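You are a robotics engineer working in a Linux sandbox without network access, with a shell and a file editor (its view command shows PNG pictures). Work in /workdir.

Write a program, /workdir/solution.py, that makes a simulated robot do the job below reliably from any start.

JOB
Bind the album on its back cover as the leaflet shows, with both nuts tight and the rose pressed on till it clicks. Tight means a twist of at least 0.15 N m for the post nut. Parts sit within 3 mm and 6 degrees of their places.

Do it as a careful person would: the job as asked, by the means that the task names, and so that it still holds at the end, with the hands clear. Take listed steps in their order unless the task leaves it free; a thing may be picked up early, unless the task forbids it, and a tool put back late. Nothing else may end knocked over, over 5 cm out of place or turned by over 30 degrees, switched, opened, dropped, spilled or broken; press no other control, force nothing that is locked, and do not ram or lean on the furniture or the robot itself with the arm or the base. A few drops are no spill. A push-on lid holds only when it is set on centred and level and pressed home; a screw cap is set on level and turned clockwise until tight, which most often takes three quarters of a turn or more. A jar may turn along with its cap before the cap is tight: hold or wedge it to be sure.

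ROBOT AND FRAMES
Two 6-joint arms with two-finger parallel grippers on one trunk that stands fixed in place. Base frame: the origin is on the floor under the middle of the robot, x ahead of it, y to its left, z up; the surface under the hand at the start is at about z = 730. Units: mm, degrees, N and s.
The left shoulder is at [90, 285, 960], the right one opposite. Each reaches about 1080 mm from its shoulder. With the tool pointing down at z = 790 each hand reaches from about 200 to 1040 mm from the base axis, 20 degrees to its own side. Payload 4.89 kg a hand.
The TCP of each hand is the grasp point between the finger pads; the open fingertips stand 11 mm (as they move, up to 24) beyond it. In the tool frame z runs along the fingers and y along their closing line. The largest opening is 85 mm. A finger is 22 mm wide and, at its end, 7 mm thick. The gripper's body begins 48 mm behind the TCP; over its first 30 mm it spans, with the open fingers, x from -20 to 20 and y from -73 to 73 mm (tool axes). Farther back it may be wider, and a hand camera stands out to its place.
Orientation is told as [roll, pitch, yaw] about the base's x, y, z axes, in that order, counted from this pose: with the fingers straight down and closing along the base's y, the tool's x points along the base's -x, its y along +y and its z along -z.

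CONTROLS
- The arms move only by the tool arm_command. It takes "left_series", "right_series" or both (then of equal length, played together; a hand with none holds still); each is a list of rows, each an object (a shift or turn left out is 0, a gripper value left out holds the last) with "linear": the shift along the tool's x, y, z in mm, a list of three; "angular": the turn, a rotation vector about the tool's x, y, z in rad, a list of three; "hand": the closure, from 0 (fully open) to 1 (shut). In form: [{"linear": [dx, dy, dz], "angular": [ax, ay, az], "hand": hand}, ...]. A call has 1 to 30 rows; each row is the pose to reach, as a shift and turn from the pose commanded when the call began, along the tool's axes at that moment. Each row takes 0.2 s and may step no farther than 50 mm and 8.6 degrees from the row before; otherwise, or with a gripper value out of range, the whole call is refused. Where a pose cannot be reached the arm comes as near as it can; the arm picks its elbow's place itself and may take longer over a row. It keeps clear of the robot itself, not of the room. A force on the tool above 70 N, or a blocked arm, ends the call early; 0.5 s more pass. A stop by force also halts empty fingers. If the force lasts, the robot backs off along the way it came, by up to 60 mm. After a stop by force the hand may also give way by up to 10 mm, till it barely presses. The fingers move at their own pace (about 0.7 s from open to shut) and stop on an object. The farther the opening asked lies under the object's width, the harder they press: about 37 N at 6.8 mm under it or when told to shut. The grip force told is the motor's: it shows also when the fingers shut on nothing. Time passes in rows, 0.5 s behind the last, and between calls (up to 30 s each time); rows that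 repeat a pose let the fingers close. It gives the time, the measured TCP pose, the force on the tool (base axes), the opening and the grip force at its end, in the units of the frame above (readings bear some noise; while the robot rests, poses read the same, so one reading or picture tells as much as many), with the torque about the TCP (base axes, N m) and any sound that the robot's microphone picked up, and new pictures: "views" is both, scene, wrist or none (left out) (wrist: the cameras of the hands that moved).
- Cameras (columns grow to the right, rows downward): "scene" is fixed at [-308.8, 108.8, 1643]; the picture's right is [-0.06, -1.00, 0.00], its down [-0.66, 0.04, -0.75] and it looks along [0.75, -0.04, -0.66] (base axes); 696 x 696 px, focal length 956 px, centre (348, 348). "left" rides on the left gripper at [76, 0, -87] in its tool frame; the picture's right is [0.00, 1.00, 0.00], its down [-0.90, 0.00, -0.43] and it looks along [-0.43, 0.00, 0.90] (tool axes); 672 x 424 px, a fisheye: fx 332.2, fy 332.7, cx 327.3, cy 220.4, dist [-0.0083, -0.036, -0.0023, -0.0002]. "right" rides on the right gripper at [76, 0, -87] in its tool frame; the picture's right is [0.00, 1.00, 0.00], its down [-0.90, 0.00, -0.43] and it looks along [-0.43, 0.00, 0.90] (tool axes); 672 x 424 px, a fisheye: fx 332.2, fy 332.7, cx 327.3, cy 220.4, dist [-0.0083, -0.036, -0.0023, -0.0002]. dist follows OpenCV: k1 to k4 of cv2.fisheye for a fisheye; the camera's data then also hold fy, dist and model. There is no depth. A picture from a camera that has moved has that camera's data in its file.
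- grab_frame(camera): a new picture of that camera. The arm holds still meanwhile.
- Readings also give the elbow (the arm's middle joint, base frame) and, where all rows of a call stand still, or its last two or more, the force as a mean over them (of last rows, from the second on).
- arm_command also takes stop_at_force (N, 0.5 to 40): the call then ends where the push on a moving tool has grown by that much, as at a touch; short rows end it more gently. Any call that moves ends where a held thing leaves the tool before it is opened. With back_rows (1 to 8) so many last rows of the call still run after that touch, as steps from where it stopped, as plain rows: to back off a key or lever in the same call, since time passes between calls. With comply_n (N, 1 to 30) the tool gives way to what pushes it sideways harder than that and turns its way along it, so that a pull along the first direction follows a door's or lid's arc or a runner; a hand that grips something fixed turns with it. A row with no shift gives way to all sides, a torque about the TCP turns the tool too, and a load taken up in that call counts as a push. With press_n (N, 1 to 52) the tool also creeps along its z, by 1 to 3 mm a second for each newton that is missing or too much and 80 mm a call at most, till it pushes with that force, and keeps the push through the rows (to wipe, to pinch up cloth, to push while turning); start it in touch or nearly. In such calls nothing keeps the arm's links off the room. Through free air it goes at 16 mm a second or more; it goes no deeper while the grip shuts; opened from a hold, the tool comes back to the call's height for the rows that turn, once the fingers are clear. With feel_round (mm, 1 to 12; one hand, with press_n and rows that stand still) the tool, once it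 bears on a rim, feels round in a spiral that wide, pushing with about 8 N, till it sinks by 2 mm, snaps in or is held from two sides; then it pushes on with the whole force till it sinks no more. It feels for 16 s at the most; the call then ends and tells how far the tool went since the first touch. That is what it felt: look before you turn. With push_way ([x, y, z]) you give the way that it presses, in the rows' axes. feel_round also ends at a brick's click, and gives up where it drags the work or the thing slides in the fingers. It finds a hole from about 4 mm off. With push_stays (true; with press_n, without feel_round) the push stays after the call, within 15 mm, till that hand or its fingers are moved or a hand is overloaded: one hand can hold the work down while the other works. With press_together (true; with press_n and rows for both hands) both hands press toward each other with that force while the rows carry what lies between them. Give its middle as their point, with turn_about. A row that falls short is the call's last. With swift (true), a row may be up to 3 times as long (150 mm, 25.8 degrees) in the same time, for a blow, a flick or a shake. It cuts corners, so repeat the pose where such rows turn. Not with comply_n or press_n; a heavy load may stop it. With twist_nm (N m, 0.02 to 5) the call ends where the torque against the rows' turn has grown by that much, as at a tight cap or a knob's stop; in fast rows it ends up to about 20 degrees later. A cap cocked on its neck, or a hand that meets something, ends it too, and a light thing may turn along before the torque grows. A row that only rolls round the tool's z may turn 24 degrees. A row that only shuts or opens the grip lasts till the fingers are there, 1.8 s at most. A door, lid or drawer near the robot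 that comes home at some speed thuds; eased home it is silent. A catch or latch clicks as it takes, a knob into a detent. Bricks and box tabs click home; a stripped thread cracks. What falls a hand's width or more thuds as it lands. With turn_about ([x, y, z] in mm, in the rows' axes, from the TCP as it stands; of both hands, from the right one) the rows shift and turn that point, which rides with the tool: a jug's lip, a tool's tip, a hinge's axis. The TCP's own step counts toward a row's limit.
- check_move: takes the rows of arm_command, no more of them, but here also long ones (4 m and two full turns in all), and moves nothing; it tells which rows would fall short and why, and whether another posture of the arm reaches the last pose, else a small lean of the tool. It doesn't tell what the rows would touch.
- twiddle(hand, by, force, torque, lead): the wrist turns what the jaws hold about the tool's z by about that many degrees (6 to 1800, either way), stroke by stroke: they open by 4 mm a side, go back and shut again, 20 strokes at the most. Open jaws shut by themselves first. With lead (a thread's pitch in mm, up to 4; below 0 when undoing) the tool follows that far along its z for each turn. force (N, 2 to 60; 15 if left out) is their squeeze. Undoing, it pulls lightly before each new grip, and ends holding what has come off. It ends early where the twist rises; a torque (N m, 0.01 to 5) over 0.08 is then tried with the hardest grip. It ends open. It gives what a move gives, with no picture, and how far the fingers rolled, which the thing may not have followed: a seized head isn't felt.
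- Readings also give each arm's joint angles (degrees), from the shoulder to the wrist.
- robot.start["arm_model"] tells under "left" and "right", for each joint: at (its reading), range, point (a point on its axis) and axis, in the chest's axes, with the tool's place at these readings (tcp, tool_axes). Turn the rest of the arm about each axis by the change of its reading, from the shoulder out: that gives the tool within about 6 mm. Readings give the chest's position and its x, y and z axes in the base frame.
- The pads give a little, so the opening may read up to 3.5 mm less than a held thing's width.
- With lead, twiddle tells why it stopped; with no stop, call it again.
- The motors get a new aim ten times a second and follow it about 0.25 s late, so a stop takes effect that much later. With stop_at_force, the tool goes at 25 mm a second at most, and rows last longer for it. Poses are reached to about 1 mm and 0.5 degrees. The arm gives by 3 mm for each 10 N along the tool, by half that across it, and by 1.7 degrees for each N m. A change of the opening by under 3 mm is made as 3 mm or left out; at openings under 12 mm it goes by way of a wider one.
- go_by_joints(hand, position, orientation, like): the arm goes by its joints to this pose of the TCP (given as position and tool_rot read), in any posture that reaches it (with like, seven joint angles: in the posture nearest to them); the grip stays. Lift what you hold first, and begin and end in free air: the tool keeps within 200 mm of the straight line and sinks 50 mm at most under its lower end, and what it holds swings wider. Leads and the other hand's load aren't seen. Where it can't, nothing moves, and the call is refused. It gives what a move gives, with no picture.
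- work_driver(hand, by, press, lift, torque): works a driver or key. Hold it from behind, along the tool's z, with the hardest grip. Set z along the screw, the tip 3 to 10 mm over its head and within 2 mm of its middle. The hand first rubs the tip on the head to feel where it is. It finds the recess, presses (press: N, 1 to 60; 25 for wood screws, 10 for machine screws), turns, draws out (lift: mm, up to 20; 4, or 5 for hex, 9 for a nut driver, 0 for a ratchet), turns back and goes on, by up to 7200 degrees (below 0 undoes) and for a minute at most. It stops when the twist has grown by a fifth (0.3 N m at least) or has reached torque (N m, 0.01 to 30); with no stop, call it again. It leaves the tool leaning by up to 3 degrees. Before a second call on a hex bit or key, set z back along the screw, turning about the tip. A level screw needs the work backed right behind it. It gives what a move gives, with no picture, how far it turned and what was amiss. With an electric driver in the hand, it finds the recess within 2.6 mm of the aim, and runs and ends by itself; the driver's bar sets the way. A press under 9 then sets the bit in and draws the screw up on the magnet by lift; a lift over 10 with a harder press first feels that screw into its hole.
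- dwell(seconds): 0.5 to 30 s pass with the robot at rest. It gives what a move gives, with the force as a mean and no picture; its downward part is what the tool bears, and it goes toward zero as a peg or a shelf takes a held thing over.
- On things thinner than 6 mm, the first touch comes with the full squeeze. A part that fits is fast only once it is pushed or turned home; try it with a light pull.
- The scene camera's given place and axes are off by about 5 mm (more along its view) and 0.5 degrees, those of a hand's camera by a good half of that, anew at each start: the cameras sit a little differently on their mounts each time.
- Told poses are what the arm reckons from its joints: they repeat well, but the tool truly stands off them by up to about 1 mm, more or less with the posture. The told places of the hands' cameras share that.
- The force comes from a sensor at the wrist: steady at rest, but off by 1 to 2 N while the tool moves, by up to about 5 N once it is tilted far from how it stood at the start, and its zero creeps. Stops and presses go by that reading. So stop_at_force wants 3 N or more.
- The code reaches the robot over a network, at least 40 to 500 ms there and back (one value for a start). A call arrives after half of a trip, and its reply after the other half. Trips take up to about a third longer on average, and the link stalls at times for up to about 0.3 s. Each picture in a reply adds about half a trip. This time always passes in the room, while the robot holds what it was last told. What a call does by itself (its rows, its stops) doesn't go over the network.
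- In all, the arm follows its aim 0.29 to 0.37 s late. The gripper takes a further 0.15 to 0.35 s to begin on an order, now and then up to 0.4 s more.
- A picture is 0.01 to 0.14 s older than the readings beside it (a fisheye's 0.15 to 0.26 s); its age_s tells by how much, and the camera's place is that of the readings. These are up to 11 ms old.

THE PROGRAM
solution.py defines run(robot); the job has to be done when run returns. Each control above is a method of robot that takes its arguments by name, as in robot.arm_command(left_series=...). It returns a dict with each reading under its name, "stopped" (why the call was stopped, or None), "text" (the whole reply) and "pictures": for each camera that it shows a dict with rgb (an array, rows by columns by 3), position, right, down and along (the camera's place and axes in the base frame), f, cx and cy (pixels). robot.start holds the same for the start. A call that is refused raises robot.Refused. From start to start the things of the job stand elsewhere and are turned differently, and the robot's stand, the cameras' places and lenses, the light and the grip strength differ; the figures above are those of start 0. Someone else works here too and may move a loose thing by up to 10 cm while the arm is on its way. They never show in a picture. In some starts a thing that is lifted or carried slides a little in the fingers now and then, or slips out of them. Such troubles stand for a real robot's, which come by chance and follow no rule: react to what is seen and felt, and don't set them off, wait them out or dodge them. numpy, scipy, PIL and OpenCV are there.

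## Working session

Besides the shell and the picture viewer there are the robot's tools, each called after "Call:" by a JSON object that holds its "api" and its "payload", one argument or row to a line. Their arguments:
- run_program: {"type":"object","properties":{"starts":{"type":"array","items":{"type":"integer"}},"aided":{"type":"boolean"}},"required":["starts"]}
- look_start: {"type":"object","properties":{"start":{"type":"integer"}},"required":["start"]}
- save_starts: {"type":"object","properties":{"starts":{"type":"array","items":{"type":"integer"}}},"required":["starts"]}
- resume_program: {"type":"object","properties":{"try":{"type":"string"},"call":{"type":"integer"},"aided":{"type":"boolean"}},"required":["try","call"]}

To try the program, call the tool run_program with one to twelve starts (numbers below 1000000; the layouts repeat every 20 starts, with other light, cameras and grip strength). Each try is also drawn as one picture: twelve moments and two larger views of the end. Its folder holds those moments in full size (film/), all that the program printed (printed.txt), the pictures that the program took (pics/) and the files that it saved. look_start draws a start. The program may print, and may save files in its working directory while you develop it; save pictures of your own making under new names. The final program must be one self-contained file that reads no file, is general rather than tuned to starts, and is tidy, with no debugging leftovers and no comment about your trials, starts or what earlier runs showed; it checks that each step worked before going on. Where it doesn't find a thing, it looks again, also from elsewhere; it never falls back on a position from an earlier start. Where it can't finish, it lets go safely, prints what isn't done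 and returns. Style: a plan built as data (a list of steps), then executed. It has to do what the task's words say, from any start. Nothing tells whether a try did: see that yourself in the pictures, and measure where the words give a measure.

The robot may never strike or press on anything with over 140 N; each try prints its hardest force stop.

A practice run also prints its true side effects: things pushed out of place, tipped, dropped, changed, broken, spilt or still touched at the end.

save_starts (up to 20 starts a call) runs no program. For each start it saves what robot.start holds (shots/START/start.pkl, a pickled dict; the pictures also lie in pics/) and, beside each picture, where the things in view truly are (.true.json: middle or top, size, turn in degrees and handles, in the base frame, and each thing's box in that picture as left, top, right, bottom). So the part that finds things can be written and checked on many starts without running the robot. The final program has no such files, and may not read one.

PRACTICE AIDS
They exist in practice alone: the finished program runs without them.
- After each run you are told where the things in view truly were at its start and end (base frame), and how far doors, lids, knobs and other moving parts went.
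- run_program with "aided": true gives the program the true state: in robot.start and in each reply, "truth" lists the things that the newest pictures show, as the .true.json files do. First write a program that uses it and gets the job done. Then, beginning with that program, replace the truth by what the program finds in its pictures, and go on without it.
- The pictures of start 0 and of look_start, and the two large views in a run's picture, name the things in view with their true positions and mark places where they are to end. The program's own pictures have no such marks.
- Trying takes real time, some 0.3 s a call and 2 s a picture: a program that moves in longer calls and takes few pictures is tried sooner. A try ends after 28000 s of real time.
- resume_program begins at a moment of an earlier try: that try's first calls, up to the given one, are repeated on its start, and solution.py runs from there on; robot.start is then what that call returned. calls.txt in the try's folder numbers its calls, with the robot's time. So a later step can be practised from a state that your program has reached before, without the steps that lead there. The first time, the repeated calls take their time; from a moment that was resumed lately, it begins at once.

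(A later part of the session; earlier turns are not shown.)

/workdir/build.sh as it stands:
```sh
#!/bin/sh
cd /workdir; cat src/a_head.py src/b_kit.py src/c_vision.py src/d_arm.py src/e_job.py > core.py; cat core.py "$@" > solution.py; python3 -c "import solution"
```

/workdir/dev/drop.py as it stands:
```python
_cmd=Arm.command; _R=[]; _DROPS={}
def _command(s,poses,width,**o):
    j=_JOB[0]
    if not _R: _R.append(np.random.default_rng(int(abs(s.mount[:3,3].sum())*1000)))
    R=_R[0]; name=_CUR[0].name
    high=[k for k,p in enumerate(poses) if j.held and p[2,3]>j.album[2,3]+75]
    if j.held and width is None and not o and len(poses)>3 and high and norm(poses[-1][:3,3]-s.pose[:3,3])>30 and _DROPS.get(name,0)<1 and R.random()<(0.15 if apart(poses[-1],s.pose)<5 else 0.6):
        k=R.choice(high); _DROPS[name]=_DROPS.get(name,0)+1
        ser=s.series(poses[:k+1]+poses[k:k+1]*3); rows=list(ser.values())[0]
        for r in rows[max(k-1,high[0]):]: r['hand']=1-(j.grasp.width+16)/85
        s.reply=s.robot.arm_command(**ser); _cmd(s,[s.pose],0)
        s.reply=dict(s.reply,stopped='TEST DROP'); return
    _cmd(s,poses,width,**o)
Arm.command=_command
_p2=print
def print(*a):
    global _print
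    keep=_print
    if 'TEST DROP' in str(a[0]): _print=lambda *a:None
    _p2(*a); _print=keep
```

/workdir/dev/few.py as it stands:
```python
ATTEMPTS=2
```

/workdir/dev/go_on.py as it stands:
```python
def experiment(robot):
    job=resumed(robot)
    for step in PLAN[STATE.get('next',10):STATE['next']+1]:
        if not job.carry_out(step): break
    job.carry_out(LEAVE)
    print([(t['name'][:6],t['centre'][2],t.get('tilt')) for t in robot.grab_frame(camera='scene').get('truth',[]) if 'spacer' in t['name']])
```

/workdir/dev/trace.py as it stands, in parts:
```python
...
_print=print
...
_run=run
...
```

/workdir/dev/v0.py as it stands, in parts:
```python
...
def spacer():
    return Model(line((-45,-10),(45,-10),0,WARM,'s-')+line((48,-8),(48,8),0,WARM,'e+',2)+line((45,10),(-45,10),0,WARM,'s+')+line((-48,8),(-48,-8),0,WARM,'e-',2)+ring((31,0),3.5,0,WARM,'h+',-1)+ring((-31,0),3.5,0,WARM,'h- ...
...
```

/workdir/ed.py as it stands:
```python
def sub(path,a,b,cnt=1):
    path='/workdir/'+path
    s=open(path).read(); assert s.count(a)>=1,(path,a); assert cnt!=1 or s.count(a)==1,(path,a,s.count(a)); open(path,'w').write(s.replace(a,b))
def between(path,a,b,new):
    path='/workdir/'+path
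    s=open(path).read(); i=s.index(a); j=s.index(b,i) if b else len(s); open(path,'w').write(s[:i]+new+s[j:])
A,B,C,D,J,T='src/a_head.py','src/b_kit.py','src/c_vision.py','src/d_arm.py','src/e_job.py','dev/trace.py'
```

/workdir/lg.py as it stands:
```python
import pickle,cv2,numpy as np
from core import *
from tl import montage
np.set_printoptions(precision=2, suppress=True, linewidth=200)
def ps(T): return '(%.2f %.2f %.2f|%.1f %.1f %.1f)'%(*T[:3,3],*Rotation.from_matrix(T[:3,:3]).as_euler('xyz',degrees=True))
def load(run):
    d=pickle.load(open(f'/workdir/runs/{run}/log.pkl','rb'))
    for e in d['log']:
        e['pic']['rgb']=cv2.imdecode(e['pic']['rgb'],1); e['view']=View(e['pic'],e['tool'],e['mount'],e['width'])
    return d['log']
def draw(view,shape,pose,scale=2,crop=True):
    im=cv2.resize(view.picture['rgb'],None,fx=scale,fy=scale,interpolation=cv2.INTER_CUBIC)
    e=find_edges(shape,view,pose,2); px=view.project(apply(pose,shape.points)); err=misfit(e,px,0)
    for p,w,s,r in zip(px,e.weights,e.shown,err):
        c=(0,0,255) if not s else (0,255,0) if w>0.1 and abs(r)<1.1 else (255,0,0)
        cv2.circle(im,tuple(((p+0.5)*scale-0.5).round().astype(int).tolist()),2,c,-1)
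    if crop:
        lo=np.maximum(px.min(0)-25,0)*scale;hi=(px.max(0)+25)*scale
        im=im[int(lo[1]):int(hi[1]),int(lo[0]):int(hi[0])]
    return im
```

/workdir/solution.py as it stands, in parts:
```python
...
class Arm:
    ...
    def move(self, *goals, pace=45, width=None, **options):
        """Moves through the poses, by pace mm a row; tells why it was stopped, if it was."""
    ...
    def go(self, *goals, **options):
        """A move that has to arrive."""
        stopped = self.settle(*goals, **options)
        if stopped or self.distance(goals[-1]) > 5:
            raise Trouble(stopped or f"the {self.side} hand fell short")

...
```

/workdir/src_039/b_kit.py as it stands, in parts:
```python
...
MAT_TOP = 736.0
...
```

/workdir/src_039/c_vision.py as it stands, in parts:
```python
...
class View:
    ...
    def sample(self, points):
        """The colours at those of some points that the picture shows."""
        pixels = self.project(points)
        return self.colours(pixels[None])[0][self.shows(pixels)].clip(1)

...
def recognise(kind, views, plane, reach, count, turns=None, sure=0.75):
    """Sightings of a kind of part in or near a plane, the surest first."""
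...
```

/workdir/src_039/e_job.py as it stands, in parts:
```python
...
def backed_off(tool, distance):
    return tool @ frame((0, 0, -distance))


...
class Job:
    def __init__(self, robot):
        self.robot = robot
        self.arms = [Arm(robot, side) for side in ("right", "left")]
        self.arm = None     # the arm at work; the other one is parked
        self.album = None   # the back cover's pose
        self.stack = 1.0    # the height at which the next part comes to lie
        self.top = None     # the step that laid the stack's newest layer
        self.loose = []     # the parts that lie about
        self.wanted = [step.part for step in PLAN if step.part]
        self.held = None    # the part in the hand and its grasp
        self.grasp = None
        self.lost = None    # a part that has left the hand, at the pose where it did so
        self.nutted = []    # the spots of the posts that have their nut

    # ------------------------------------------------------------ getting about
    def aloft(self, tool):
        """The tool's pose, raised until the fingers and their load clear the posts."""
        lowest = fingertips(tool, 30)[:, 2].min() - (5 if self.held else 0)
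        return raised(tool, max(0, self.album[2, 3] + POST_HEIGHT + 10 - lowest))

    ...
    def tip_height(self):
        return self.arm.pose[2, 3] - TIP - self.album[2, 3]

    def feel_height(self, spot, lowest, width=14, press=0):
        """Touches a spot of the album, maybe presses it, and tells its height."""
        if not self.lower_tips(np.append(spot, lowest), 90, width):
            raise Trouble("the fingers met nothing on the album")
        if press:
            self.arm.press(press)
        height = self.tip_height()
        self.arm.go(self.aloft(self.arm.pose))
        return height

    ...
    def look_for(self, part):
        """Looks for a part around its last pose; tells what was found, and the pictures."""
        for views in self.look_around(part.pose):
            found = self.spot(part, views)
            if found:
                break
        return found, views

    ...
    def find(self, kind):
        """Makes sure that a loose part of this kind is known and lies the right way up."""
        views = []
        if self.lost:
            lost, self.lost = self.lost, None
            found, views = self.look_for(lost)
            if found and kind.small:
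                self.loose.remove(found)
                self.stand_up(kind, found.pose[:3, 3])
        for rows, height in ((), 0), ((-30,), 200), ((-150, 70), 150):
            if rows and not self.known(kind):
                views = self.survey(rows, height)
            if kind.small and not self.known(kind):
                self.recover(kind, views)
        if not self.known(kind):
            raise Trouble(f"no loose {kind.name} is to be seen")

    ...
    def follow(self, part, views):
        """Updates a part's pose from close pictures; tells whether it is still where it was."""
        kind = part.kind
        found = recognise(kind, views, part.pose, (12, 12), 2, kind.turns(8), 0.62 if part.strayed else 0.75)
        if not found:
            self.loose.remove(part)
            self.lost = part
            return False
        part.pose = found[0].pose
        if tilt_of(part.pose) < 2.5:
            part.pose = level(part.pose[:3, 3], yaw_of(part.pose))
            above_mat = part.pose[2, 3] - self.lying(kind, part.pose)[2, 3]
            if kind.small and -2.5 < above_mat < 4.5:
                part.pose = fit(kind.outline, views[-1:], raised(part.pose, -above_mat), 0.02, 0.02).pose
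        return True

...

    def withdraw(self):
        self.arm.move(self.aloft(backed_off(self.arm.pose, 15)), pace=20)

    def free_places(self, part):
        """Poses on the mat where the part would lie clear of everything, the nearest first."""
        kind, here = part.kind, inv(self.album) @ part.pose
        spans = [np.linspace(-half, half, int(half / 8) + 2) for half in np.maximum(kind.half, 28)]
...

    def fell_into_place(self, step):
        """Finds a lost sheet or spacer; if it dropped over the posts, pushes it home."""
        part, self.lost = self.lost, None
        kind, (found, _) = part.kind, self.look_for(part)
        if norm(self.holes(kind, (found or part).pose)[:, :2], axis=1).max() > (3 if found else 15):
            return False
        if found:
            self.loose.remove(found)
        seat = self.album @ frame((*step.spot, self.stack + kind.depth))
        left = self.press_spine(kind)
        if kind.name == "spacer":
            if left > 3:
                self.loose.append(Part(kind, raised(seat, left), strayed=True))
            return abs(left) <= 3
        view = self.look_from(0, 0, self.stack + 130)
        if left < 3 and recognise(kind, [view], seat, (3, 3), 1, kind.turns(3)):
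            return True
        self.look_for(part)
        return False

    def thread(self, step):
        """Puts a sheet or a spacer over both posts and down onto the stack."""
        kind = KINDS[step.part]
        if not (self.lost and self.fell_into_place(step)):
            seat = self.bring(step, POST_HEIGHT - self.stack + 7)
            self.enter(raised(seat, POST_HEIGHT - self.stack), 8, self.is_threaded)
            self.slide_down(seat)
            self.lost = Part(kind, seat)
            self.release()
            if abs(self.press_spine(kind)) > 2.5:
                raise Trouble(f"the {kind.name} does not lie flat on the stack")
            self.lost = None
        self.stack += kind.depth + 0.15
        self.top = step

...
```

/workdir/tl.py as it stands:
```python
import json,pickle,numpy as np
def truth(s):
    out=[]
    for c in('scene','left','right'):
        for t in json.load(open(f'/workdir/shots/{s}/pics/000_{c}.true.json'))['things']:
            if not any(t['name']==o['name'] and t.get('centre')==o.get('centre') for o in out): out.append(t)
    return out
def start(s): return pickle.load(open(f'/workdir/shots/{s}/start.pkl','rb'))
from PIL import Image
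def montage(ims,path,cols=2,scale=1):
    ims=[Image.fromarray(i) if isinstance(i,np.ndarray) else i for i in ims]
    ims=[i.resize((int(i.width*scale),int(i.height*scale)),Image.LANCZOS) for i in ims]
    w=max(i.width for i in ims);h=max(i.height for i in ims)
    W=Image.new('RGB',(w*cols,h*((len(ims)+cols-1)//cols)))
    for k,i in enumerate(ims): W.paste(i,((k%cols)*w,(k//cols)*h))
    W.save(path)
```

Call:
{"api": "run_program", "payload": {
  "starts": [120,121,122,123,124,125,126,127,128,129]
}}

```text
start 120: the program ran to its end; ended at 911 s after 517 calls; force stops 0; side effects: none; picture: runs/039_start120/film.png
truly, at the start (base frame, mm): green album page middle [593.0, 335.0, 742.0], turned 79.0 degrees; spine spacer middle [665.0, 146.0, 740.0], turned 35.0 degrees; yellow album page middle [912.0, -226.0, 742.0], turned -49.0 degrees; spine spacer middle [878.0, 4.0, 740.0], turned -139.0 degrees; pink album page middle [1039.0, -155.0, 742.0], turned 137.0 degrees; spine spacer middle [594.0, 57.0, 740.0], turned -48.0 degrees; blue album page middle [523.0, 163.0, 742.0], turned -48.0 degrees; spine spacer middle [806.0, -156.0, 740.0], turned -39.0 degrees; front cover middle [662.0, -79.0, 742.0], turned -24.0 degrees; post nut middle [683.0, 247.0, 742.0], turned 51.0 degrees; post nut middle [404.0, 153.0, 742.0], turned -94.0 degrees; cover rose middle [795.0, -265.0, 745.0], turned 76.0 degrees; album project board middle [742.0, -7.0, 735.0], turned -45.0 degrees; back cover middle [764.0, 14.0, 767.0], turned -45.0 degrees
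truly, at the end (base frame, mm): green album page middle [764.0, 14.0, 746.0], turned -45.0 degrees; spine spacer middle [725.0, 54.0, 747.0], turned 136.0 degrees; yellow album page middle [765.0, 14.0, 757.0], turned -45.0 degrees; spine spacer middle [724.0, 55.0, 781.0], turned -45.0 degrees; pink album page middle [764.0, 14.0, 768.0], turned -45.0 degrees; spine spacer middle [724.0, 55.0, 758.0], turned -45.0 degrees; blue album page middle [764.0, 14.0, 779.0], turned -45.0 degrees; spine spacer middle [724.0, 54.0, 769.0], turned -45.0 degrees; front cover middle [765.0, 13.0, 791.0], turned -45.0 degrees; post nut middle [683.0, 248.0, 742.0], turned 51.0 degrees; post nut middle [404.0, 153.0, 742.0], turned -94.0 degrees; cover rose middle [796.0, -265.0, 745.0], turned 76.0 degrees
put on the front cover: stopped in row 1 (left hand): the held thing left the tool; the commanded pose is now the measured one
put on the front cover: stopped in row 1 (left hand): the held thing left the tool; the commanded pose is now the measured one
put on the front cover: no loose front cover is to be seen
put on the front cover: no loose front cover is to be seen
put on the front cover: no loose front cover is to be seen
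put on the front cover: no loose front cover is to be seen
Not done: put on the front cover; screw on the first nut; screw on the second nut; press on the rose

start 121: the program ran to its end; ended at 1270 s after 533 calls; force stops 0; side effects: none; picture: runs/039_start121/film.png
truly, at the start (base frame, mm): green album page middle [549.0, 337.0, 742.0], turned 141.0 degrees; spine spacer middle [710.0, 270.0, 739.0], turned 89.0 degrees; yellow album page middle [877.0, -191.0, 742.0], turned -49.0 degrees; spine spacer middle [878.0, 92.0, 740.0], turned -77.0 degrees; pink album page middle [969.0, -99.0, 742.0], turned -43.0 degrees; spine spacer middle [516.0, 76.0, 740.0], turned 138.0 degrees; blue album page middle [488.0, 198.0, 742.0], turned -48.0 degrees; spine spacer middle [750.0, -125.0, 740.0], turned -39.0 degrees; front cover middle [636.0, -42.0, 742.0], turned -44.0 degrees; post nut middle [414.0, 145.0, 742.0], turned -45.0 degrees; post nut middle [453.0, 115.0, 742.0], turned -32.0 degrees; cover rose middle [755.0, -206.0, 745.0], turned 116.0 degrees; album leaflet middle [923.0, 339.0, 863.0], turned -42.0 degrees; album project board middle [707.0, 28.0, 735.0], turned -45.0 degrees; back cover middle [728.0, 49.0, 767.0], turned -45.0 degrees
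truly, at the end (base frame, mm): green album page middle [729.0, 49.0, 746.0], turned -45.0 degrees; spine spacer middle [689.0, 90.0, 758.0], turned 135.0 degrees; yellow album page middle [729.0, 49.0, 757.0], turned -45.0 degrees; spine spacer middle [689.0, 89.0, 770.0], turned -45.0 degrees; pink album page middle [729.0, 49.0, 769.0], turned -45.0 degrees; spine spacer middle [689.0, 90.0, 747.0], turned 135.0 degrees; blue album page middle [728.0, 49.0, 780.0], turned -45.0 degrees; spine spacer middle [689.0, 90.0, 781.0], turned -45.0 degrees; front cover middle [729.0, 50.0, 792.0], turned -45.0 degrees; post nut middle [711.0, 112.0, 795.0], turned -77.0 degrees; post nut middle [667.0, 68.0, 795.0], turned 161.0 degrees; cover rose middle [780.0, 36.0, 798.0], turned -44.0 degrees
put on the green page: stopped in row 5 (right hand): the held thing left the tool; the commanded pose is now the measured one
screw on the second nut: stopped in row 5 (left hand): the held thing left the tool; the commanded pose is now the measured one
The album is bound.

start 122: the program ran to its end; ended at 1082 s after 445 calls; force stops 0; side effects: none; picture: runs/039_start122/film.png
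truly, at the start (base frame, mm): green album page middle [587.0, 174.0, 742.0], turned 165.0 degrees; spine spacer middle [707.0, 117.0, 740.0], turned 141.0 degrees; yellow album page middle [877.0, -332.0, 742.0], turned -49.0 degrees; spine spacer middle [891.0, -134.0, 740.0], turned 174.0 degrees; pink album page middle [969.0, -240.0, 742.0], turned -43.0 degrees; spine spacer middle [425.0, -60.0, 740.0], turned -142.0 degrees; blue album page middle [447.0, 81.0, 742.0], turned -43.0 degrees; spine spacer middle [739.0, -268.0, 740.0], turned -164.0 degrees; front cover middle [636.0, -184.0, 742.0], turned -44.0 degrees; post nut middle [382.0, 18.0, 742.0], turned -63.0 degrees; post nut middle [496.0, -48.0, 742.0], turned -152.0 degrees; cover rose middle [771.0, -360.0, 745.0], turned 128.0 degrees; album project board middle [707.0, -113.0, 735.0], turned -45.0 degrees; back cover middle [728.0, -92.0, 767.0], turned -45.0 degrees
truly, at the end (base frame, mm): green album page middle [729.0, -91.0, 746.0], turned -44.0 degrees; spine spacer middle [689.0, -51.0, 747.0], turned 136.0 degrees; yellow album page middle [729.0, -91.0, 757.0], turned -44.0 degrees; spine spacer middle [689.0, -51.0, 758.0], turned 136.0 degrees; pink album page middle [730.0, -90.0, 768.0], turned -44.0 degrees; spine spacer middle [688.0, -51.0, 781.0], turned -45.0 degrees; blue album page middle [728.0, -91.0, 780.0], turned -45.0 degrees; spine spacer middle [689.0, -51.0, 770.0], turned -45.0 degrees; front cover middle [729.0, -91.0, 792.0], turned -45.0 degrees; post nut middle [667.0, -73.0, 795.0], turned -115.0 degrees; post nut middle [710.0, -29.0, 795.0], turned 180.0 degrees; cover rose middle [780.0, -105.0, 798.0], turned -44.0 degrees
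put on the front cover: stopped in row 5 (right hand): the held thing left the tool; the commanded pose is now the measured one
put on the front cover: stopped in row 1 (right hand): the held thing left the tool; the commanded pose is now the measured one
The album is bound.

start 123: the program ran to its end; ended at 1143 s after 450 calls; force stops 0; side effects: none; picture: runs/039_start123/film.png
truly, at the start (base frame, mm): green album page middle [615.0, 184.0, 742.0], turned -42.0 degrees; spine spacer middle [646.0, 262.0, 734.0], turned -135.0 degrees; yellow album page middle [912.0, -297.0, 742.0], turned -49.0 degrees; spine spacer middle [944.0, -51.0, 740.0], turned -68.0 degrees; pink album page middle [1035.0, -201.0, 742.0], turned 63.0 degrees; spine spacer middle [382.0, 44.0, 738.0], turned 40.0 degrees; blue album page middle [523.0, 92.0, 742.0], turned -48.0 degrees; spine spacer middle [806.0, -226.0, 740.0], turned -39.0 degrees; front cover middle [672.0, -148.0, 742.0], turned -44.0 degrees; post nut middle [449.0, 39.0, 742.0], turned -45.0 degrees; post nut middle [506.0, -50.0, 742.0], turned 84.0 degrees; cover rose middle [823.0, -368.0, 745.0], turned -12.0 degrees; album leaflet middle [976.0, 204.0, 863.0], turned -55.0 degrees; album project board middle [742.0, -78.0, 735.0], turned -45.0 degrees; back cover middle [764.0, -57.0, 767.0], turned -45.0 degrees
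truly, at the end (base frame, mm): green album page middle [764.0, -57.0, 746.0], turned -45.0 degrees; spine spacer middle [724.0, -16.0, 758.0], turned -45.0 degrees; yellow album page middle [765.0, -57.0, 757.0], turned -45.0 degrees; spine spacer middle [724.0, -16.0, 781.0], turned -46.0 degrees; pink album page middle [764.0, -57.0, 768.0], turned -45.0 degrees; spine spacer middle [724.0, -16.0, 770.0], turned -45.0 degrees; blue album page middle [765.0, -57.0, 780.0], turned -45.0 degrees; spine spacer middle [724.0, -17.0, 747.0], turned -45.0 degrees; front cover middle [763.0, -57.0, 792.0], turned -46.0 degrees; post nut middle [702.0, -38.0, 795.0], turned -92.0 degrees; post nut middle [746.0, 6.0, 795.0], turned 71.0 degrees; cover rose middle [814.0, -71.0, 798.0], turned -45.0 degrees
truly, parts that move: door lever turns from 0 (shut) to 40 (open) degrees: -0 at the start, -0 to -0 on the way, -0 at the end
The album is bound.

start 124: the program ran to its end; ended at 964 s after 418 calls; force stops 0; side effects: none; picture: runs/039_start124/film.png
truly, at the start (base frame, mm): green album page middle [551.0, -242.0, 742.0], turned 33.0 degrees; spine spacer middle [500.0, -380.0, 740.0], turned -86.0 degrees; yellow album page middle [355.0, -844.0, 742.0], turned 10.0 degrees; spine spacer middle [530.0, -508.0, 740.0], turned 12.0 degrees; pink album page middle [518.0, -835.0, 742.0], turned -88.0 degrees; spine spacer middle [286.0, -354.0, 740.0], turned 172.0 degrees; blue album page middle [385.0, -255.0, 742.0], turned -93.0 degrees; spine spacer middle [319.0, -683.0, 740.0], turned -110.0 degrees; front cover middle [320.0, -530.0, 742.0], turned -89.0 degrees; post nut middle [295.0, -240.0, 742.0], turned -90.0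 degrees; post nut middle [295.0, -188.0, 742.0], turned 137.0 degrees; cover rose middle [271.0, -751.0, 745.0], turned 75.0 degrees; folded yellow t-shirt middle [455.0, -1055.0, 761.0], turned -89.0 degrees; folded yellow t-shirt middle [465.0, -1050.0, 740.0], turned -91.0 degrees
truly, at the end (base frame, mm): green album page middle [451.0, -530.0, 746.0], turned -90.0 degrees; spine spacer middle [452.0, -474.0, 747.0], turned -90.0 degrees; yellow album page middle [451.0, -530.0, 757.0], turned -90.0 degrees; spine spacer middle [450.0, -474.0, 770.0], turned 90.0 degrees; pink album page middle [452.0, -530.0, 768.0], turned -90.0 degrees; spine spacer middle [450.0, -473.0, 781.0], turned -90.0 degrees; blue album page middle [452.0, -530.0, 780.0], turned -90.0 degrees; spine spacer middle [451.0, -474.0, 758.0], turned -90.0 degrees; front cover middle [450.0, -530.0, 792.0], turned -90.0 degrees; post nut middle [420.0, -473.0, 795.0], turned -159.0 degrees; post nut middle [482.0, -474.0, 795.0], turned 76.0 degrees; cover rose middle [476.0, -576.0, 798.0], turned -90.0 degrees; back cover middle [451.0, -530.0, 767.0], turned -90.0 degrees; album project board middle [420.0, -530.0, 735.0], turned -90.0 degrees; album leaflet middle [757.0, -560.0, 863.0], turned -83.0 degrees
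The album is bound.

start 125: the program ran to its end; ended at 1084 s after 449 calls; force stops 0; side effects: none; picture: runs/039_start125/film.png
truly, at the start (base frame, mm): green album page middle [544.0, -240.0, 742.0], turned 67.0 degrees; spine spacer middle [474.0, -362.0, 740.0], turned 78.0 degrees; yellow album page middle [385.0, -805.0, 742.0], turned -94.0 degrees; spine spacer middle [486.0, -635.0, 740.0], turned 78.0 degrees; pink album page middle [537.0, -831.0, 742.0], turned 50.0 degrees; spine spacer middle [253.0, -217.0, 738.0], turned -179.0 degrees; blue album page middle [385.0, -255.0, 742.0], turned -93.0 degrees; spine spacer middle [342.0, -645.0, 740.0], turned 104.0 degrees; front cover middle [320.0, -530.0, 742.0], turned -89.0 degrees; post nut middle [295.0, -240.0, 742.0], turned -90.0 degrees; post nut middle [295.0, -300.0, 742.0], turned -90.0 degrees; cover rose middle [497.0, -715.0, 745.0], turned -53.0 degrees; back cover middle [450.0, -530.0, 767.0], turned -90.0 degrees; album project board middle [420.0, -530.0, 735.0], turned -90.0 degrees; album leaflet middle [748.0, -529.0, 863.0], turned -85.0 degrees
truly, at the end (base frame, mm): green album page middle [451.0, -529.0, 746.0], turned -90.0 degrees; spine spacer middle [451.0, -473.0, 747.0], turned 90.0 degrees; yellow album page middle [451.0, -529.0, 757.0], turned -90.0 degrees; spine spacer middle [451.0, -473.0, 758.0], turned 90.0 degrees; pink album page middle [451.0, -530.0, 768.0], turned -90.0 degrees; spine spacer middle [451.0, -472.0, 781.0], turned 90.0 degrees; blue album page middle [451.0, -530.0, 780.0], turned -90.0 degrees; spine spacer middle [451.0, -473.0, 770.0], turned 90.0 degrees; front cover middle [451.0, -529.0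, 792.0], turned -90.0 degrees; post nut middle [482.0, -473.0, 795.0], turned -155.0 degrees; post nut middle [420.0, -473.0, 795.0], turned -146.0 degrees; cover rose middle [477.0, -575.0, 798.0], turned -90.0 degrees; back cover middle [451.0, -530.0, 767.0], turned -90.0 degrees; album project board middle [420.0, -530.0, 735.0], turned -90.0 degrees; album leaflet middle [748.0, -529.0, 863.0], turned -85.0 degrees
put on the front cover: stopped in row 1 (right hand): the held thing left the tool; the commanded pose is now the measured one
The album is bound.

start 126: the program ran to its end; ended at 1020 s after 384 calls; force stops 0; side effects: none; picture: runs/039_start126/film.png
truly, at the start (base frame, mm): green album page middle [530.0, -181.0, 742.0], turned -113.0 degrees; spine spacer middle [500.0, -380.0, 740.0], turned -86.0 degrees; yellow album page middle [385.0, -805.0, 742.0], turned -94.0 degrees; spine spacer middle [585.0, -532.0, 740.0], turned -65.0 degrees; pink album page middle [515.0, -805.0, 742.0], turned -88.0 degrees; spine spacer middle [279.0, -346.0, 740.0], turned -176.0 degrees; blue album page middle [385.0, -255.0, 742.0], turned -93.0 degrees; spine spacer middle [360.0, -680.0, 740.0], turned -84.0 degrees; front cover middle [320.0, -530.0, 742.0], turned -89.0 degrees; post nut middle [295.0, -240.0, 742.0], turned -90.0 degrees; post nut middle [285.0, -183.0, 742.0], turned -118.0 degrees; cover rose middle [269.0, -830.0, 745.0], turned 114.0 degrees; back cover middle [450.0, -530.0, 767.0], turned -90.0 degrees; album project board middle [420.0, -530.0, 735.0], turned -90.0 degrees; door lever middle [972.0, 212.0, 1021.0], turned to -0.0 degrees (shut 0.0, open 40.0); album leaflet middle [778.0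, -441.0, 863.0], turned -81.0 degrees
truly, at the end (base frame, mm): green album page middle [451.0, -530.0, 746.0], turned -89.0 degrees; spine spacer middle [451.0, -473.0, 747.0], turned -89.0 degrees; yellow album page middle [451.0, -530.0, 757.0], turned -89.0 degrees; spine spacer middle [450.0, -473.0, 758.0], turned -89.0 degrees; pink album page middle [451.0, -531.0, 768.0], turned -89.0 degrees; blue album page middle [452.0, -530.0, 780.0], turned -89.0 degrees; front cover middle [451.0, -530.0, 792.0], turned -90.0 degrees; post nut middle [419.0, -474.0, 795.0], turned 139.0 degrees; post nut middle [481.0, -473.0, 795.0], turned 179.0 degrees; cover rose middle [477.0, -575.0, 798.0], turned -90.0 degrees; back cover middle [451.0, -530.0, 767.0], turned -90.0 degrees; album project board middle [420.0, -530.0, 735.0], turned -90.0 degrees; album leaflet middle [778.0, -441.0, 863.0], turned -81.0 degrees
truly, parts that move: door lever turns from 0 (shut) to 40 (open) degrees: -0 at the start, -0 to -0 on the way, -0 at the end
The album is bound.

start 127: the program ran to its end; ended at 1026 s after 426 calls; force stops 0; side effects: none; picture: runs/039_start127/film.png
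truly, at the start (base frame, mm): green album page middle [596.0, -217.0, 742.0], turned -174.0 degrees; spine spacer middle [550.0, -330.0, 740.0], turned -86.0 degrees; yellow album page middle [435.0, -755.0, 742.0], turned -94.0 degrees; spine spacer middle [610.0, -482.0, 740.0], turned 75.0 degrees; pink album page middle [605.0, -798.0, 742.0], turned -177.0 degrees; spine spacer middle [410.0, -330.0, 740.0], turned -93.0 degrees; blue album page middle [437.0, -175.0, 742.0], turned -96.0 degrees; spine spacer middle [410.0, -630.0, 740.0], turned -84.0 degrees; front cover middle [371.0, -518.0, 742.0], turned -76.0 degrees; post nut middle [332.0, -206.0, 742.0], turned -163.0 degrees; post nut middle [332.0, -261.0, 742.0], turned -126.0 degrees; cover rose middle [313.0, -664.0, 745.0], turned -71.0 degrees; back cover middle [500.0, -480.0, 767.0], turned -90.0 degrees; album project board middle [470.0, -480.0, 735.0], turned -90.0 degrees; album leaflet middle [820.0, -485.0, 863.0], turned -97.0 degrees
truly, at the end (base frame, mm): green album page middle [501.0, -480.0, 746.0], turned -90.0 degrees; spine spacer middle [500.0, -423.0, 747.0], turned -90.0 degrees; yellow album page middle [500.0, -480.0, 757.0], turned -90.0 degrees; spine spacer middle [501.0, -423.0, 781.0], turned 90.0 degrees; pink album page middle [501.0, -481.0, 768.0], turned -90.0 degrees; spine spacer middle [500.0, -423.0, 758.0], turned -90.0 degrees; blue album page middle [502.0, -481.0, 780.0], turned -89.0 degrees; spine spacer middle [501.0, -424.0, 770.0], turned -89.0 degrees; front cover middle [501.0, -481.0, 792.0], turned -90.0 degrees; post nut middle [531.0, -423.0, 795.0], turned 153.0 degrees; post nut middle [469.0, -423.0, 795.0], turned 134.0 degrees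; cover rose middle [527.0, -526.0, 798.0], turned -90.0 degrees; back cover middle [501.0, -480.0, 767.0], turned -90.0 degrees; album project board middle [470.0, -480.0, 735.0], turned -90.0 degrees; album leaflet middle [820.0, -485.0, 863.0], turned -97.0 degrees
put on the green page: stopped in row 2 (right hand): the held thing left the tool; the commanded pose is now the measured one
put on the blue page: stopped in row 5 (right hand): the held thing left the tool; the commanded pose is now the measured one
put on the front cover: stopped in row 1 (right hand): the held thing left the tool; the commanded pose is now the measured one
The album is bound.

start 128: the program ran to its end; ended at 1023 s after 427 calls; force stops 0; side effects: none; picture: runs/039_start128/film.png
truly, at the start (base frame, mm): green album page middle [580.0, 219.0, 742.0], turned -42.0 degrees; spine spacer middle [705.0, 179.0, 740.0], turned -13.0 degrees; yellow album page middle [877.0, -262.0, 742.0], turned -49.0 degrees; spine spacer middle [870.0, -70.0, 740.0], turned -1.0 degrees; pink album page middle [969.0, -170.0, 742.0], turned -43.0 degrees; spine spacer middle [609.0, 78.0, 740.0], turned 117.0 degrees; blue album page middle [488.0, 127.0, 742.0], turned -48.0 degrees; spine spacer middle [724.0, -192.0, 740.0], turned -44.0 degrees; front cover middle [636.0, -113.0, 742.0], turned -44.0 degrees; post nut middle [446.0, 23.0, 742.0], turned 130.0 degrees; post nut middle [384.0, 97.0, 742.0], turned 137.0 degrees; cover rose middle [805.0, -339.0, 745.0], turned -152.0 degrees; album project board middle [707.0, -42.0, 735.0], turned -45.0 degrees; back cover middle [728.0, -21.0, 767.0], turned -45.0 degrees
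truly, at the end (base frame, mm): green album page middle [729.0, -20.0, 746.0], turned -44.0 degrees; spine spacer middle [689.0, 19.0, 747.0], turned -45.0 degrees; yellow album page middle [728.0, -21.0, 757.0], turned -45.0 degrees; spine spacer middle [689.0, 20.0, 758.0], turned -45.0 degrees; pink album page middle [729.0, -21.0, 769.0], turned -45.0 degrees; spine spacer middle [688.0, 19.0, 770.0], turned 135.0 degrees; blue album page middle [729.0, -20.0, 780.0], turned -45.0 degrees; spine spacer middle [688.0, 19.0, 781.0], turned -45.0 degrees; front cover middle [728.0, -21.0, 792.0], turned -45.0 degrees; post nut middle [667.0, -3.0, 795.0], turned 126.0 degrees; post nut middle [710.0, 41.0, 795.0], turned 110.0 degrees; cover rose middle [779.0, -35.0, 798.0], turned -45.0 degrees
The album is bound.

start 129: the program ran to its end; ended at 1050 s after 437 calls; force stops 0; side effects: none; picture: runs/039_start129/film.png
truly, at the start (base frame, mm): green album page middle [606.0, 292.0, 742.0], turned 148.0 degrees; spine spacer middle [693.0, 156.0, 740.0], turned -41.0 degrees; yellow album page middle [901.0, -262.0, 742.0], turned -48.0 degrees; spine spacer middle [896.0, 80.0, 739.0], turned 27.0 degrees; pink album page middle [995.0, -101.0, 742.0], turned -46.0 degrees; spine spacer middle [535.0, 2.0, 740.0], turned 99.0 degrees; blue album page middle [523.0, 163.0, 742.0], turned -48.0 degrees; spine spacer middle [788.0, -134.0, 740.0], turned -79.0 degrees; front cover middle [672.0, -78.0, 742.0], turned -44.0 degrees; post nut middle [400.0, 143.0, 742.0], turned -17.0 degrees; post nut middle [472.0, 51.0, 742.0], turned -127.0 degrees; cover rose middle [761.0, -233.0, 745.0], turned 90.0 degrees; album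 project board middle [742.0, -7.0, 735.0], turned -45.0 degrees; back cover middle [764.0, 14.0, 767.0], turned -45.0 degrees
truly, at the end (base frame, mm): green album page middle [764.0, 15.0, 746.0], turned -44.0 degrees; spine spacer middle [724.0, 55.0, 770.0], turned -44.0 degrees; yellow album page middle [765.0, 15.0, 757.0], turned -45.0 degrees; spine spacer middle [723.0, 54.0, 781.0], turned 136.0 degrees; pink album page middle [764.0, 15.0, 768.0], turned -45.0 degrees; spine spacer middle [723.0, 55.0, 758.0], turned 136.0 degrees; blue album page middle [764.0, 15.0, 780.0], turned -44.0 degrees; spine spacer middle [724.0, 54.0, 747.0], turned -45.0 degrees; front cover middle [763.0, 14.0, 792.0], turned -45.0 degrees; post nut middle [702.0, 32.0, 795.0], turned -64.0 degrees; post nut middle [745.0, 76.0, 795.0], turned -146.0 degrees; cover rose middle [814.0, 0.0, 798.0], turned -45.0 degrees
The album is bound.
```

```bash
cd /workdir; ls runs/039_start120; grep -v -E "arm_command$|check_move$" runs/039_start120/calls.txt | cut -c1-110 | tail -12; ls runs/039_start120/pics | grep png | tr '\n' ' ' | tail -c 1200
```

```text
calls.txt
film
film.png
pics
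printed.txt
solution.py
.png 290_right.png 292_right.png 298_right.png 300_right.png 304_right.png 307_right.png 319_right.png 323_right.png 327_right.png 329_right.png 335_right.png 337_right.png 352_left.png 356_left.png 360_left.png 369_left.png 372_left.png 377_left.png 379_left.png 385_left.png 387_left.png 390_left.png 393_left.png 406_left.png 409_left.png 413_left.png 415_left.png 422_left.png 424_left.png 435_left.png 437_left.png 448_left.png 450_left.png 452_left.png 454_left.png 456_left.png 458_left.png 460_left.png 462_left.png 464_left.png 466_left.png 469_left.png 471_left.png 473_left.png 475_left.png 477_left.png 479_left.png 481_left.png 483_left.png 485_left.png 487_left.png 490_left.png 492_left.png 494_left.png 496_left.png 498_left.png 500_left.png 502_left.png 504_left.png 506_left.png 508_left.png 510_left.png 512_left.png 514_left.png 516_left.png 519_left.png 521_left.png 523_left.png 525_left.png 527_left.png 529_left.png 531_left.png 533_left.png 535_left.png 537_left.png 539_left.png 541_left.png 544_left.png 546_left.png 548_left.png 550_left.png 552_left.png 554_left.png 556_left.png 558_left.png 560_left.png 562_left.png 564_left.png 566_left.png 568_left.png 570_left.png 
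```

```bash
cd /workdir && cat runs/039_start120/pics/393_left.json | head -c 700; echo; sed -n '335,385p' runs/039_start120/calls.txt | awk '{printf "%s %s %s; ",$1,$2,substr($4,1,5)}'; cat > /tmp/a.py <<'E'
from lg import *
from PIL import Image
montage([Image.open(f'runs/039_start120/pics/{n}_left.png').convert('RGB') for n in (390,393,406,409,413,415,422,424,435)],'v/a.png',3,0.75)
E
./py /tmp/a.py
```

```text
{"position": [672.4, 0.9, 891.0], "right": [-0.7021, 0.7113, 0.0329], "down": [0.6543, 0.6261, 0.4242], "along": [0.2811, 0.3194, -0.9049], "f": 332.2, "cx": 327.3, "cy": 220.4, "fy": 332.7, "dist": [-0.0083, -0.036, -0.0023, -0.0002], "model": "fisheye", "age_s": 0.251}
335 613.5 arm_c; 336 615.0 arm_c; 337 616.7 arm_c; 338 617.7 arm_c; 339 619.0 arm_c; 340 620.0 arm_c; 341 620.9 arm_c; 342 622.1 arm_c; 343 623.1 arm_c; 344 624.1 arm_c; 345 625.6 arm_c; 346 626.6 arm_c; 347 628.0 arm_c; 348 628.9 arm_c; 349 630.5 arm_c; 350 632.9 arm_c; 351 635.6 arm_c; 352 636.6 arm_c; 353 637.5 arm_c; 354 638.5 arm_c; 355 639.4 arm_c; 356 639.5 check; 357 643.4 arm_c; 358 644.4 arm_c; 359 646.1 arm_c; 360 648.7 arm_c; 361 649.6 arm_c; 362 651.6 arm_c; 363 653.0 arm_c; 364 654.7 arm_c; 365 655.6 arm_c; 366 657.9 arm_c; 367 658.8 arm_c; 368 660.2 arm_c; 369 661.7 arm_c; 370 663.3 arm_c; 371 664.8 arm_c; 372 666.5 arm_c; 373 667.5 arm_c; 374 668.7 arm_c; 375 669.6 arm_c; 376 671.0 arm_c; 377 671.9 arm_c; 378 675.3 arm_c; 379 677.4 arm_c; 380 680.1 arm_c; 381 681.0 arm_c; 382 682.0 arm_c; 383 682.9 arm_c; 384 683.7 arm_c; 385 687.4 arm_c; 
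```

View /workdir/v/a.png

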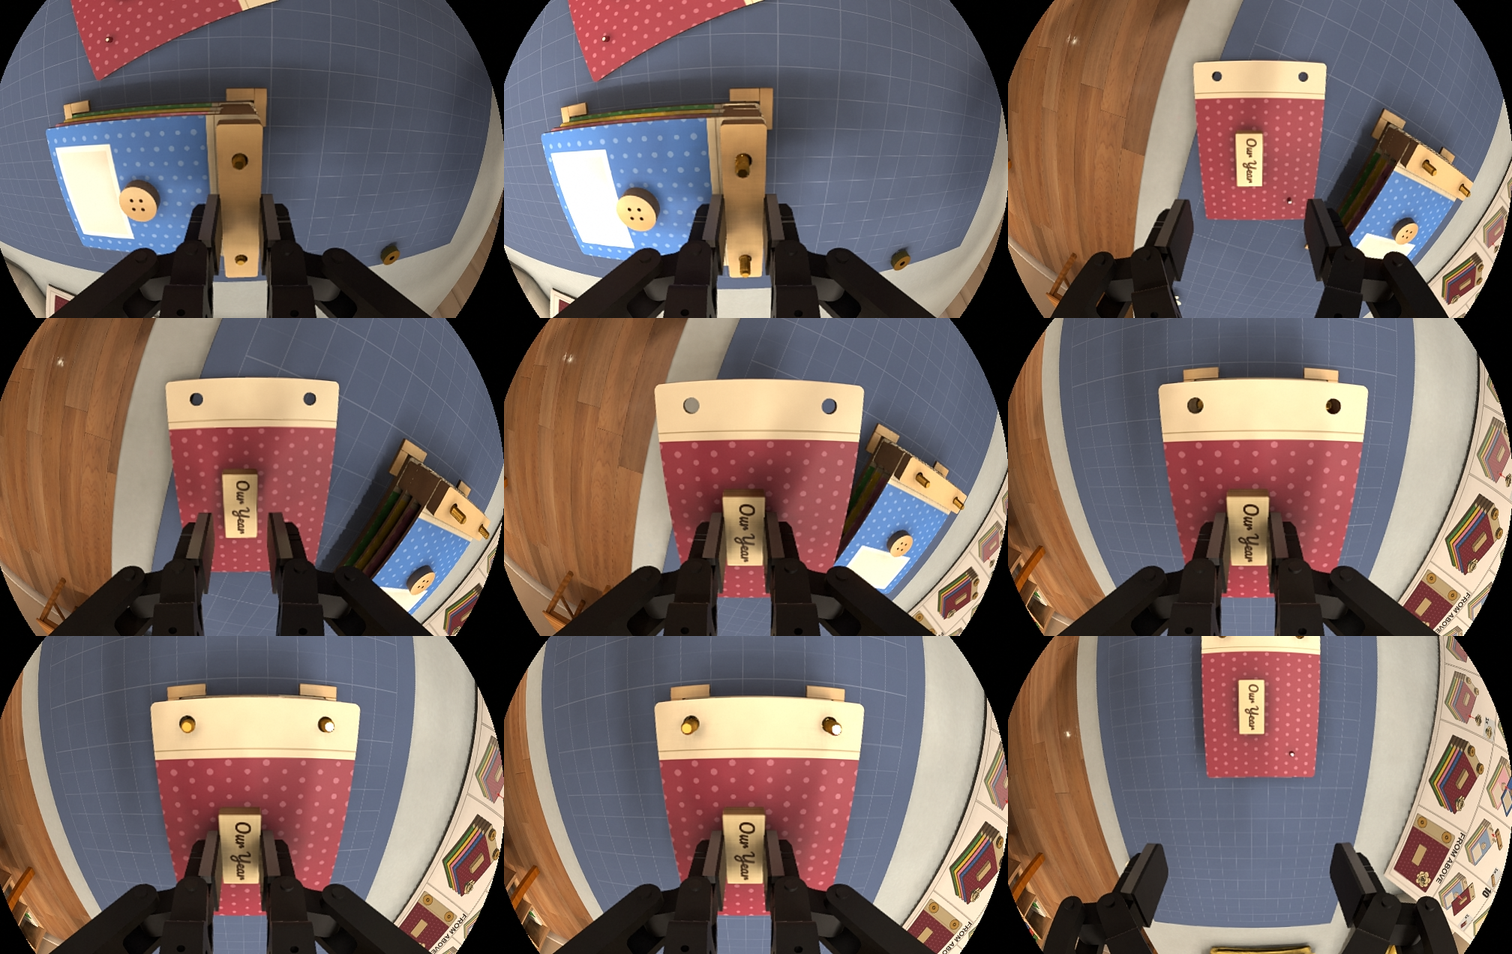

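```bash
cd /workdir && cat > /tmp/e.py <<'E'
from ed import *
sub(J,'''        height = self.tip_height()
        self.arm.go(self.aloft(self.arm.pose))
''','''        height = self.tip_height()
        self.withdraw()
''')
sub(J,'''        self.loose.remove(part)
        self.lost = part

    def examine(''','''        self.loose.remove(part)
        self.lost = part
        self.withdraw()

    def examine(''')
sub(J,'''    def withdraw(self):
        self.arm.move(self.aloft(backed_off(self.arm.pose, 15)), pace=20)
''','''    def withdraw(self):
        """Raises the empty hand; the robot may halt once as the fingers part from what they touch."""
        clear = self.aloft(backed_off(self.arm.pose, 15))
        if self.arm.move(clear, pace=20):
            self.arm.go(clear, pace=20)
''')
sub(J,'''    def fell_into_place(self, step):
        """Finds a lost sheet or spacer; if it dropped over the posts, pushes it home."""
        part, self.lost = self.lost, None
''','''    def fell_into_place(self, part, step):
        """Finds a lost sheet or spacer; if it dropped over the posts, pushes it home."""
''')
sub(J,'''        if not (self.lost and self.fell_into_place(step)):
''','''        if not (self.lost and self.fell_into_place(self.lost, step)):
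            self.lost = None
''')
sub(J,'''            self.lost = None
        self.stack += kind.depth + 0.15
''','''        self.lost = None
        self.stack += kind.depth + 0.15
''')
sub(J,'''            lost, self.lost = self.lost, None
            found, views = self.look_for(lost)
''','''            found, views = self.look_for(self.lost)
            self.lost = None
''')
E
./py /tmp/e.py; sed -n '/def fell_into_place/,/def set_nut/p' src/e_job.py; ./py mkstate.py runs/032_start9 596 9 && ./build.sh dev/trace.py dev/state.py dev/go_on.py dev/few.py; sed -i 's/^ATTEMPTS=2/ATTEMPTS=3/' solution.py
```

```text
    def fell_into_place(self, part, step):
        """Finds a lost sheet or spacer; if it dropped over the posts, pushes it home."""
        kind, (found, _) = part.kind, self.look_for(part)
        if norm(self.holes(kind, (found or part).pose)[:, :2], axis=1).max() > (3 if found else 15):
            return False
        if found:
            self.loose.remove(found)
        seat = self.album @ frame((*step.spot, self.stack + kind.depth))
        left = self.press_spine(kind)
        if kind.name == "spacer":
            if left > 3:
                self.loose.append(Part(kind, raised(seat, left), strayed=True))
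            return abs(left) <= 3
        view = self.look_from(0, 0, self.stack + 130)
        if left < 3 and recognise(kind, [view], seat, (3, 3), 1, kind.turns(3)):
            return True
        self.look_for(part)
        return False

    def thread(self, step):
        """Puts a sheet or a spacer over both posts and down onto the stack."""
        kind = KINDS[step.part]
        if not (self.lost and self.fell_into_place(self.lost, step)):
            self.lost = None
            seat = self.bring(step, POST_HEIGHT - self.stack + 7)
            self.enter(raised(seat, POST_HEIGHT - self.stack), 8, self.is_threaded)
            self.slide_down(seat)
            self.lost = Part(kind, seat)
            self.release()
            if abs(self.press_spine(kind)) > 2.5:
                raise Trouble(f"the {kind.name} does not lie flat on the stack")
        self.lost = None
        self.stack += kind.depth + 0.15
        self.top = step

    def set_nut(self, step):
```

Call:
{"api": "resume_program", "payload": {
  "try": "032_start9",
  "call": 596,
  "aided": true
}}

```text
start 9: the program ran to its end; ended at 1635 s after 102 calls; force stops 0; side effects: none; picture: runs/040_start9/film.png
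truly, at the start (base frame, mm): green album page middle [606.0, 292.0, 742.0], turned 148.0 degrees; spine spacer middle [693.0, 156.0, 740.0], turned -41.0 degrees; yellow album page middle [901.0, -262.0, 742.0], turned -48.0 degrees; spine spacer middle [896.0, 80.0, 739.0], turned 27.0 degrees; pink album page middle [995.0, -101.0, 742.0], turned -46.0 degrees; spine spacer middle [535.0, 2.0, 740.0], turned 99.0 degrees; blue album page middle [523.0, 163.0, 742.0], turned -48.0 degrees; spine spacer middle [788.0, -134.0, 740.0], turned -79.0 degrees; front cover middle [672.0, -78.0, 742.0], turned -44.0 degrees; post nut middle [400.0, 143.0, 742.0], turned -17.0 degrees; post nut middle [472.0, 51.0, 742.0], turned -127.0 degrees; cover rose middle [761.0, -233.0, 745.0], turned 90.0 degrees; album project board middle [742.0, -7.0, 735.0], turned -45.0 degrees; back cover middle [764.0, 14.0, 767.0], turned -45.0 degrees; album leaflet middle [956.0, 315.0, 863.0], turned -41.0 degrees
truly, at the end (base frame, mm): green album page middle [764.0, 14.0, 746.0], turned -45.0 degrees; spine spacer middle [724.0, 54.0, 758.0], turned -45.0 degrees; yellow album page middle [764.0, 14.0, 757.0], turned -45.0 degrees; spine spacer middle [723.0, 54.0, 781.0], turned 135.0 degrees; pink album page middle [763.0, 14.0, 768.0], turned -45.0 degrees; spine spacer middle [724.0, 55.0, 770.0], turned 135.0 degrees; blue album page middle [764.0, 14.0, 780.0], turned -45.0 degrees; spine spacer middle [724.0, 54.0, 747.0], turned 135.0 degrees; front cover middle [764.0, 14.0, 792.0], turned -45.0 degrees; post nut middle [702.0, 32.0, 795.0], turned -72.0 degrees; post nut middle [746.0, 76.0, 795.0], turned -145.0 degrees; cover rose middle [815.0, 0.0, 798.0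], turned -45.0 degrees
solution.py:1558: UserWarning: Gimbal lock detected. Setting third angle to zero since it is not possible to uniquely determine all angles.
  r=f(self,*a,**k); after(self,r,*a); return r
[698] [('spine ', 758.0, 0), ('spine ', 781.0, 0), ('spine ', 770.0, 0), ('spine ', 747.0, 180)]
```

```bash
cd /workdir && cat > /tmp/e.py <<'E'
from ed import *
between(C,'    for view in views:\n        own, ground','def recognise(','''    ratios = []
    for view in views:
        own, ground = view.sample(face), view.sample(around + (*spacer[:2, 3], MAT_TOP))
        blueness = ground[:, 2] / ground[:, 0]
        mat = ground[(blueness > 1.15) & (blueness < 2.2)]
        if len(own) > 4 and len(mat) > 50:
            ratios.append(np.median(own[:, 1]) / np.median(mat[:, 1]))
    return 1.15 < max(ratios, default=0) < 1.58


''')
E
./py /tmp/e.py; cat > dev/tilts.py <<'E'
def experiment(robot):
    _run(robot)
    _print([(t['centre'][2],t.get('tilt')) for t in robot.grab_frame(camera='scene').get('truth',[]) if 'spacer' in t['name']])
E
./build.sh dev/trace.py dev/drop.py dev/tilts.py
```

```text
(no output)
```

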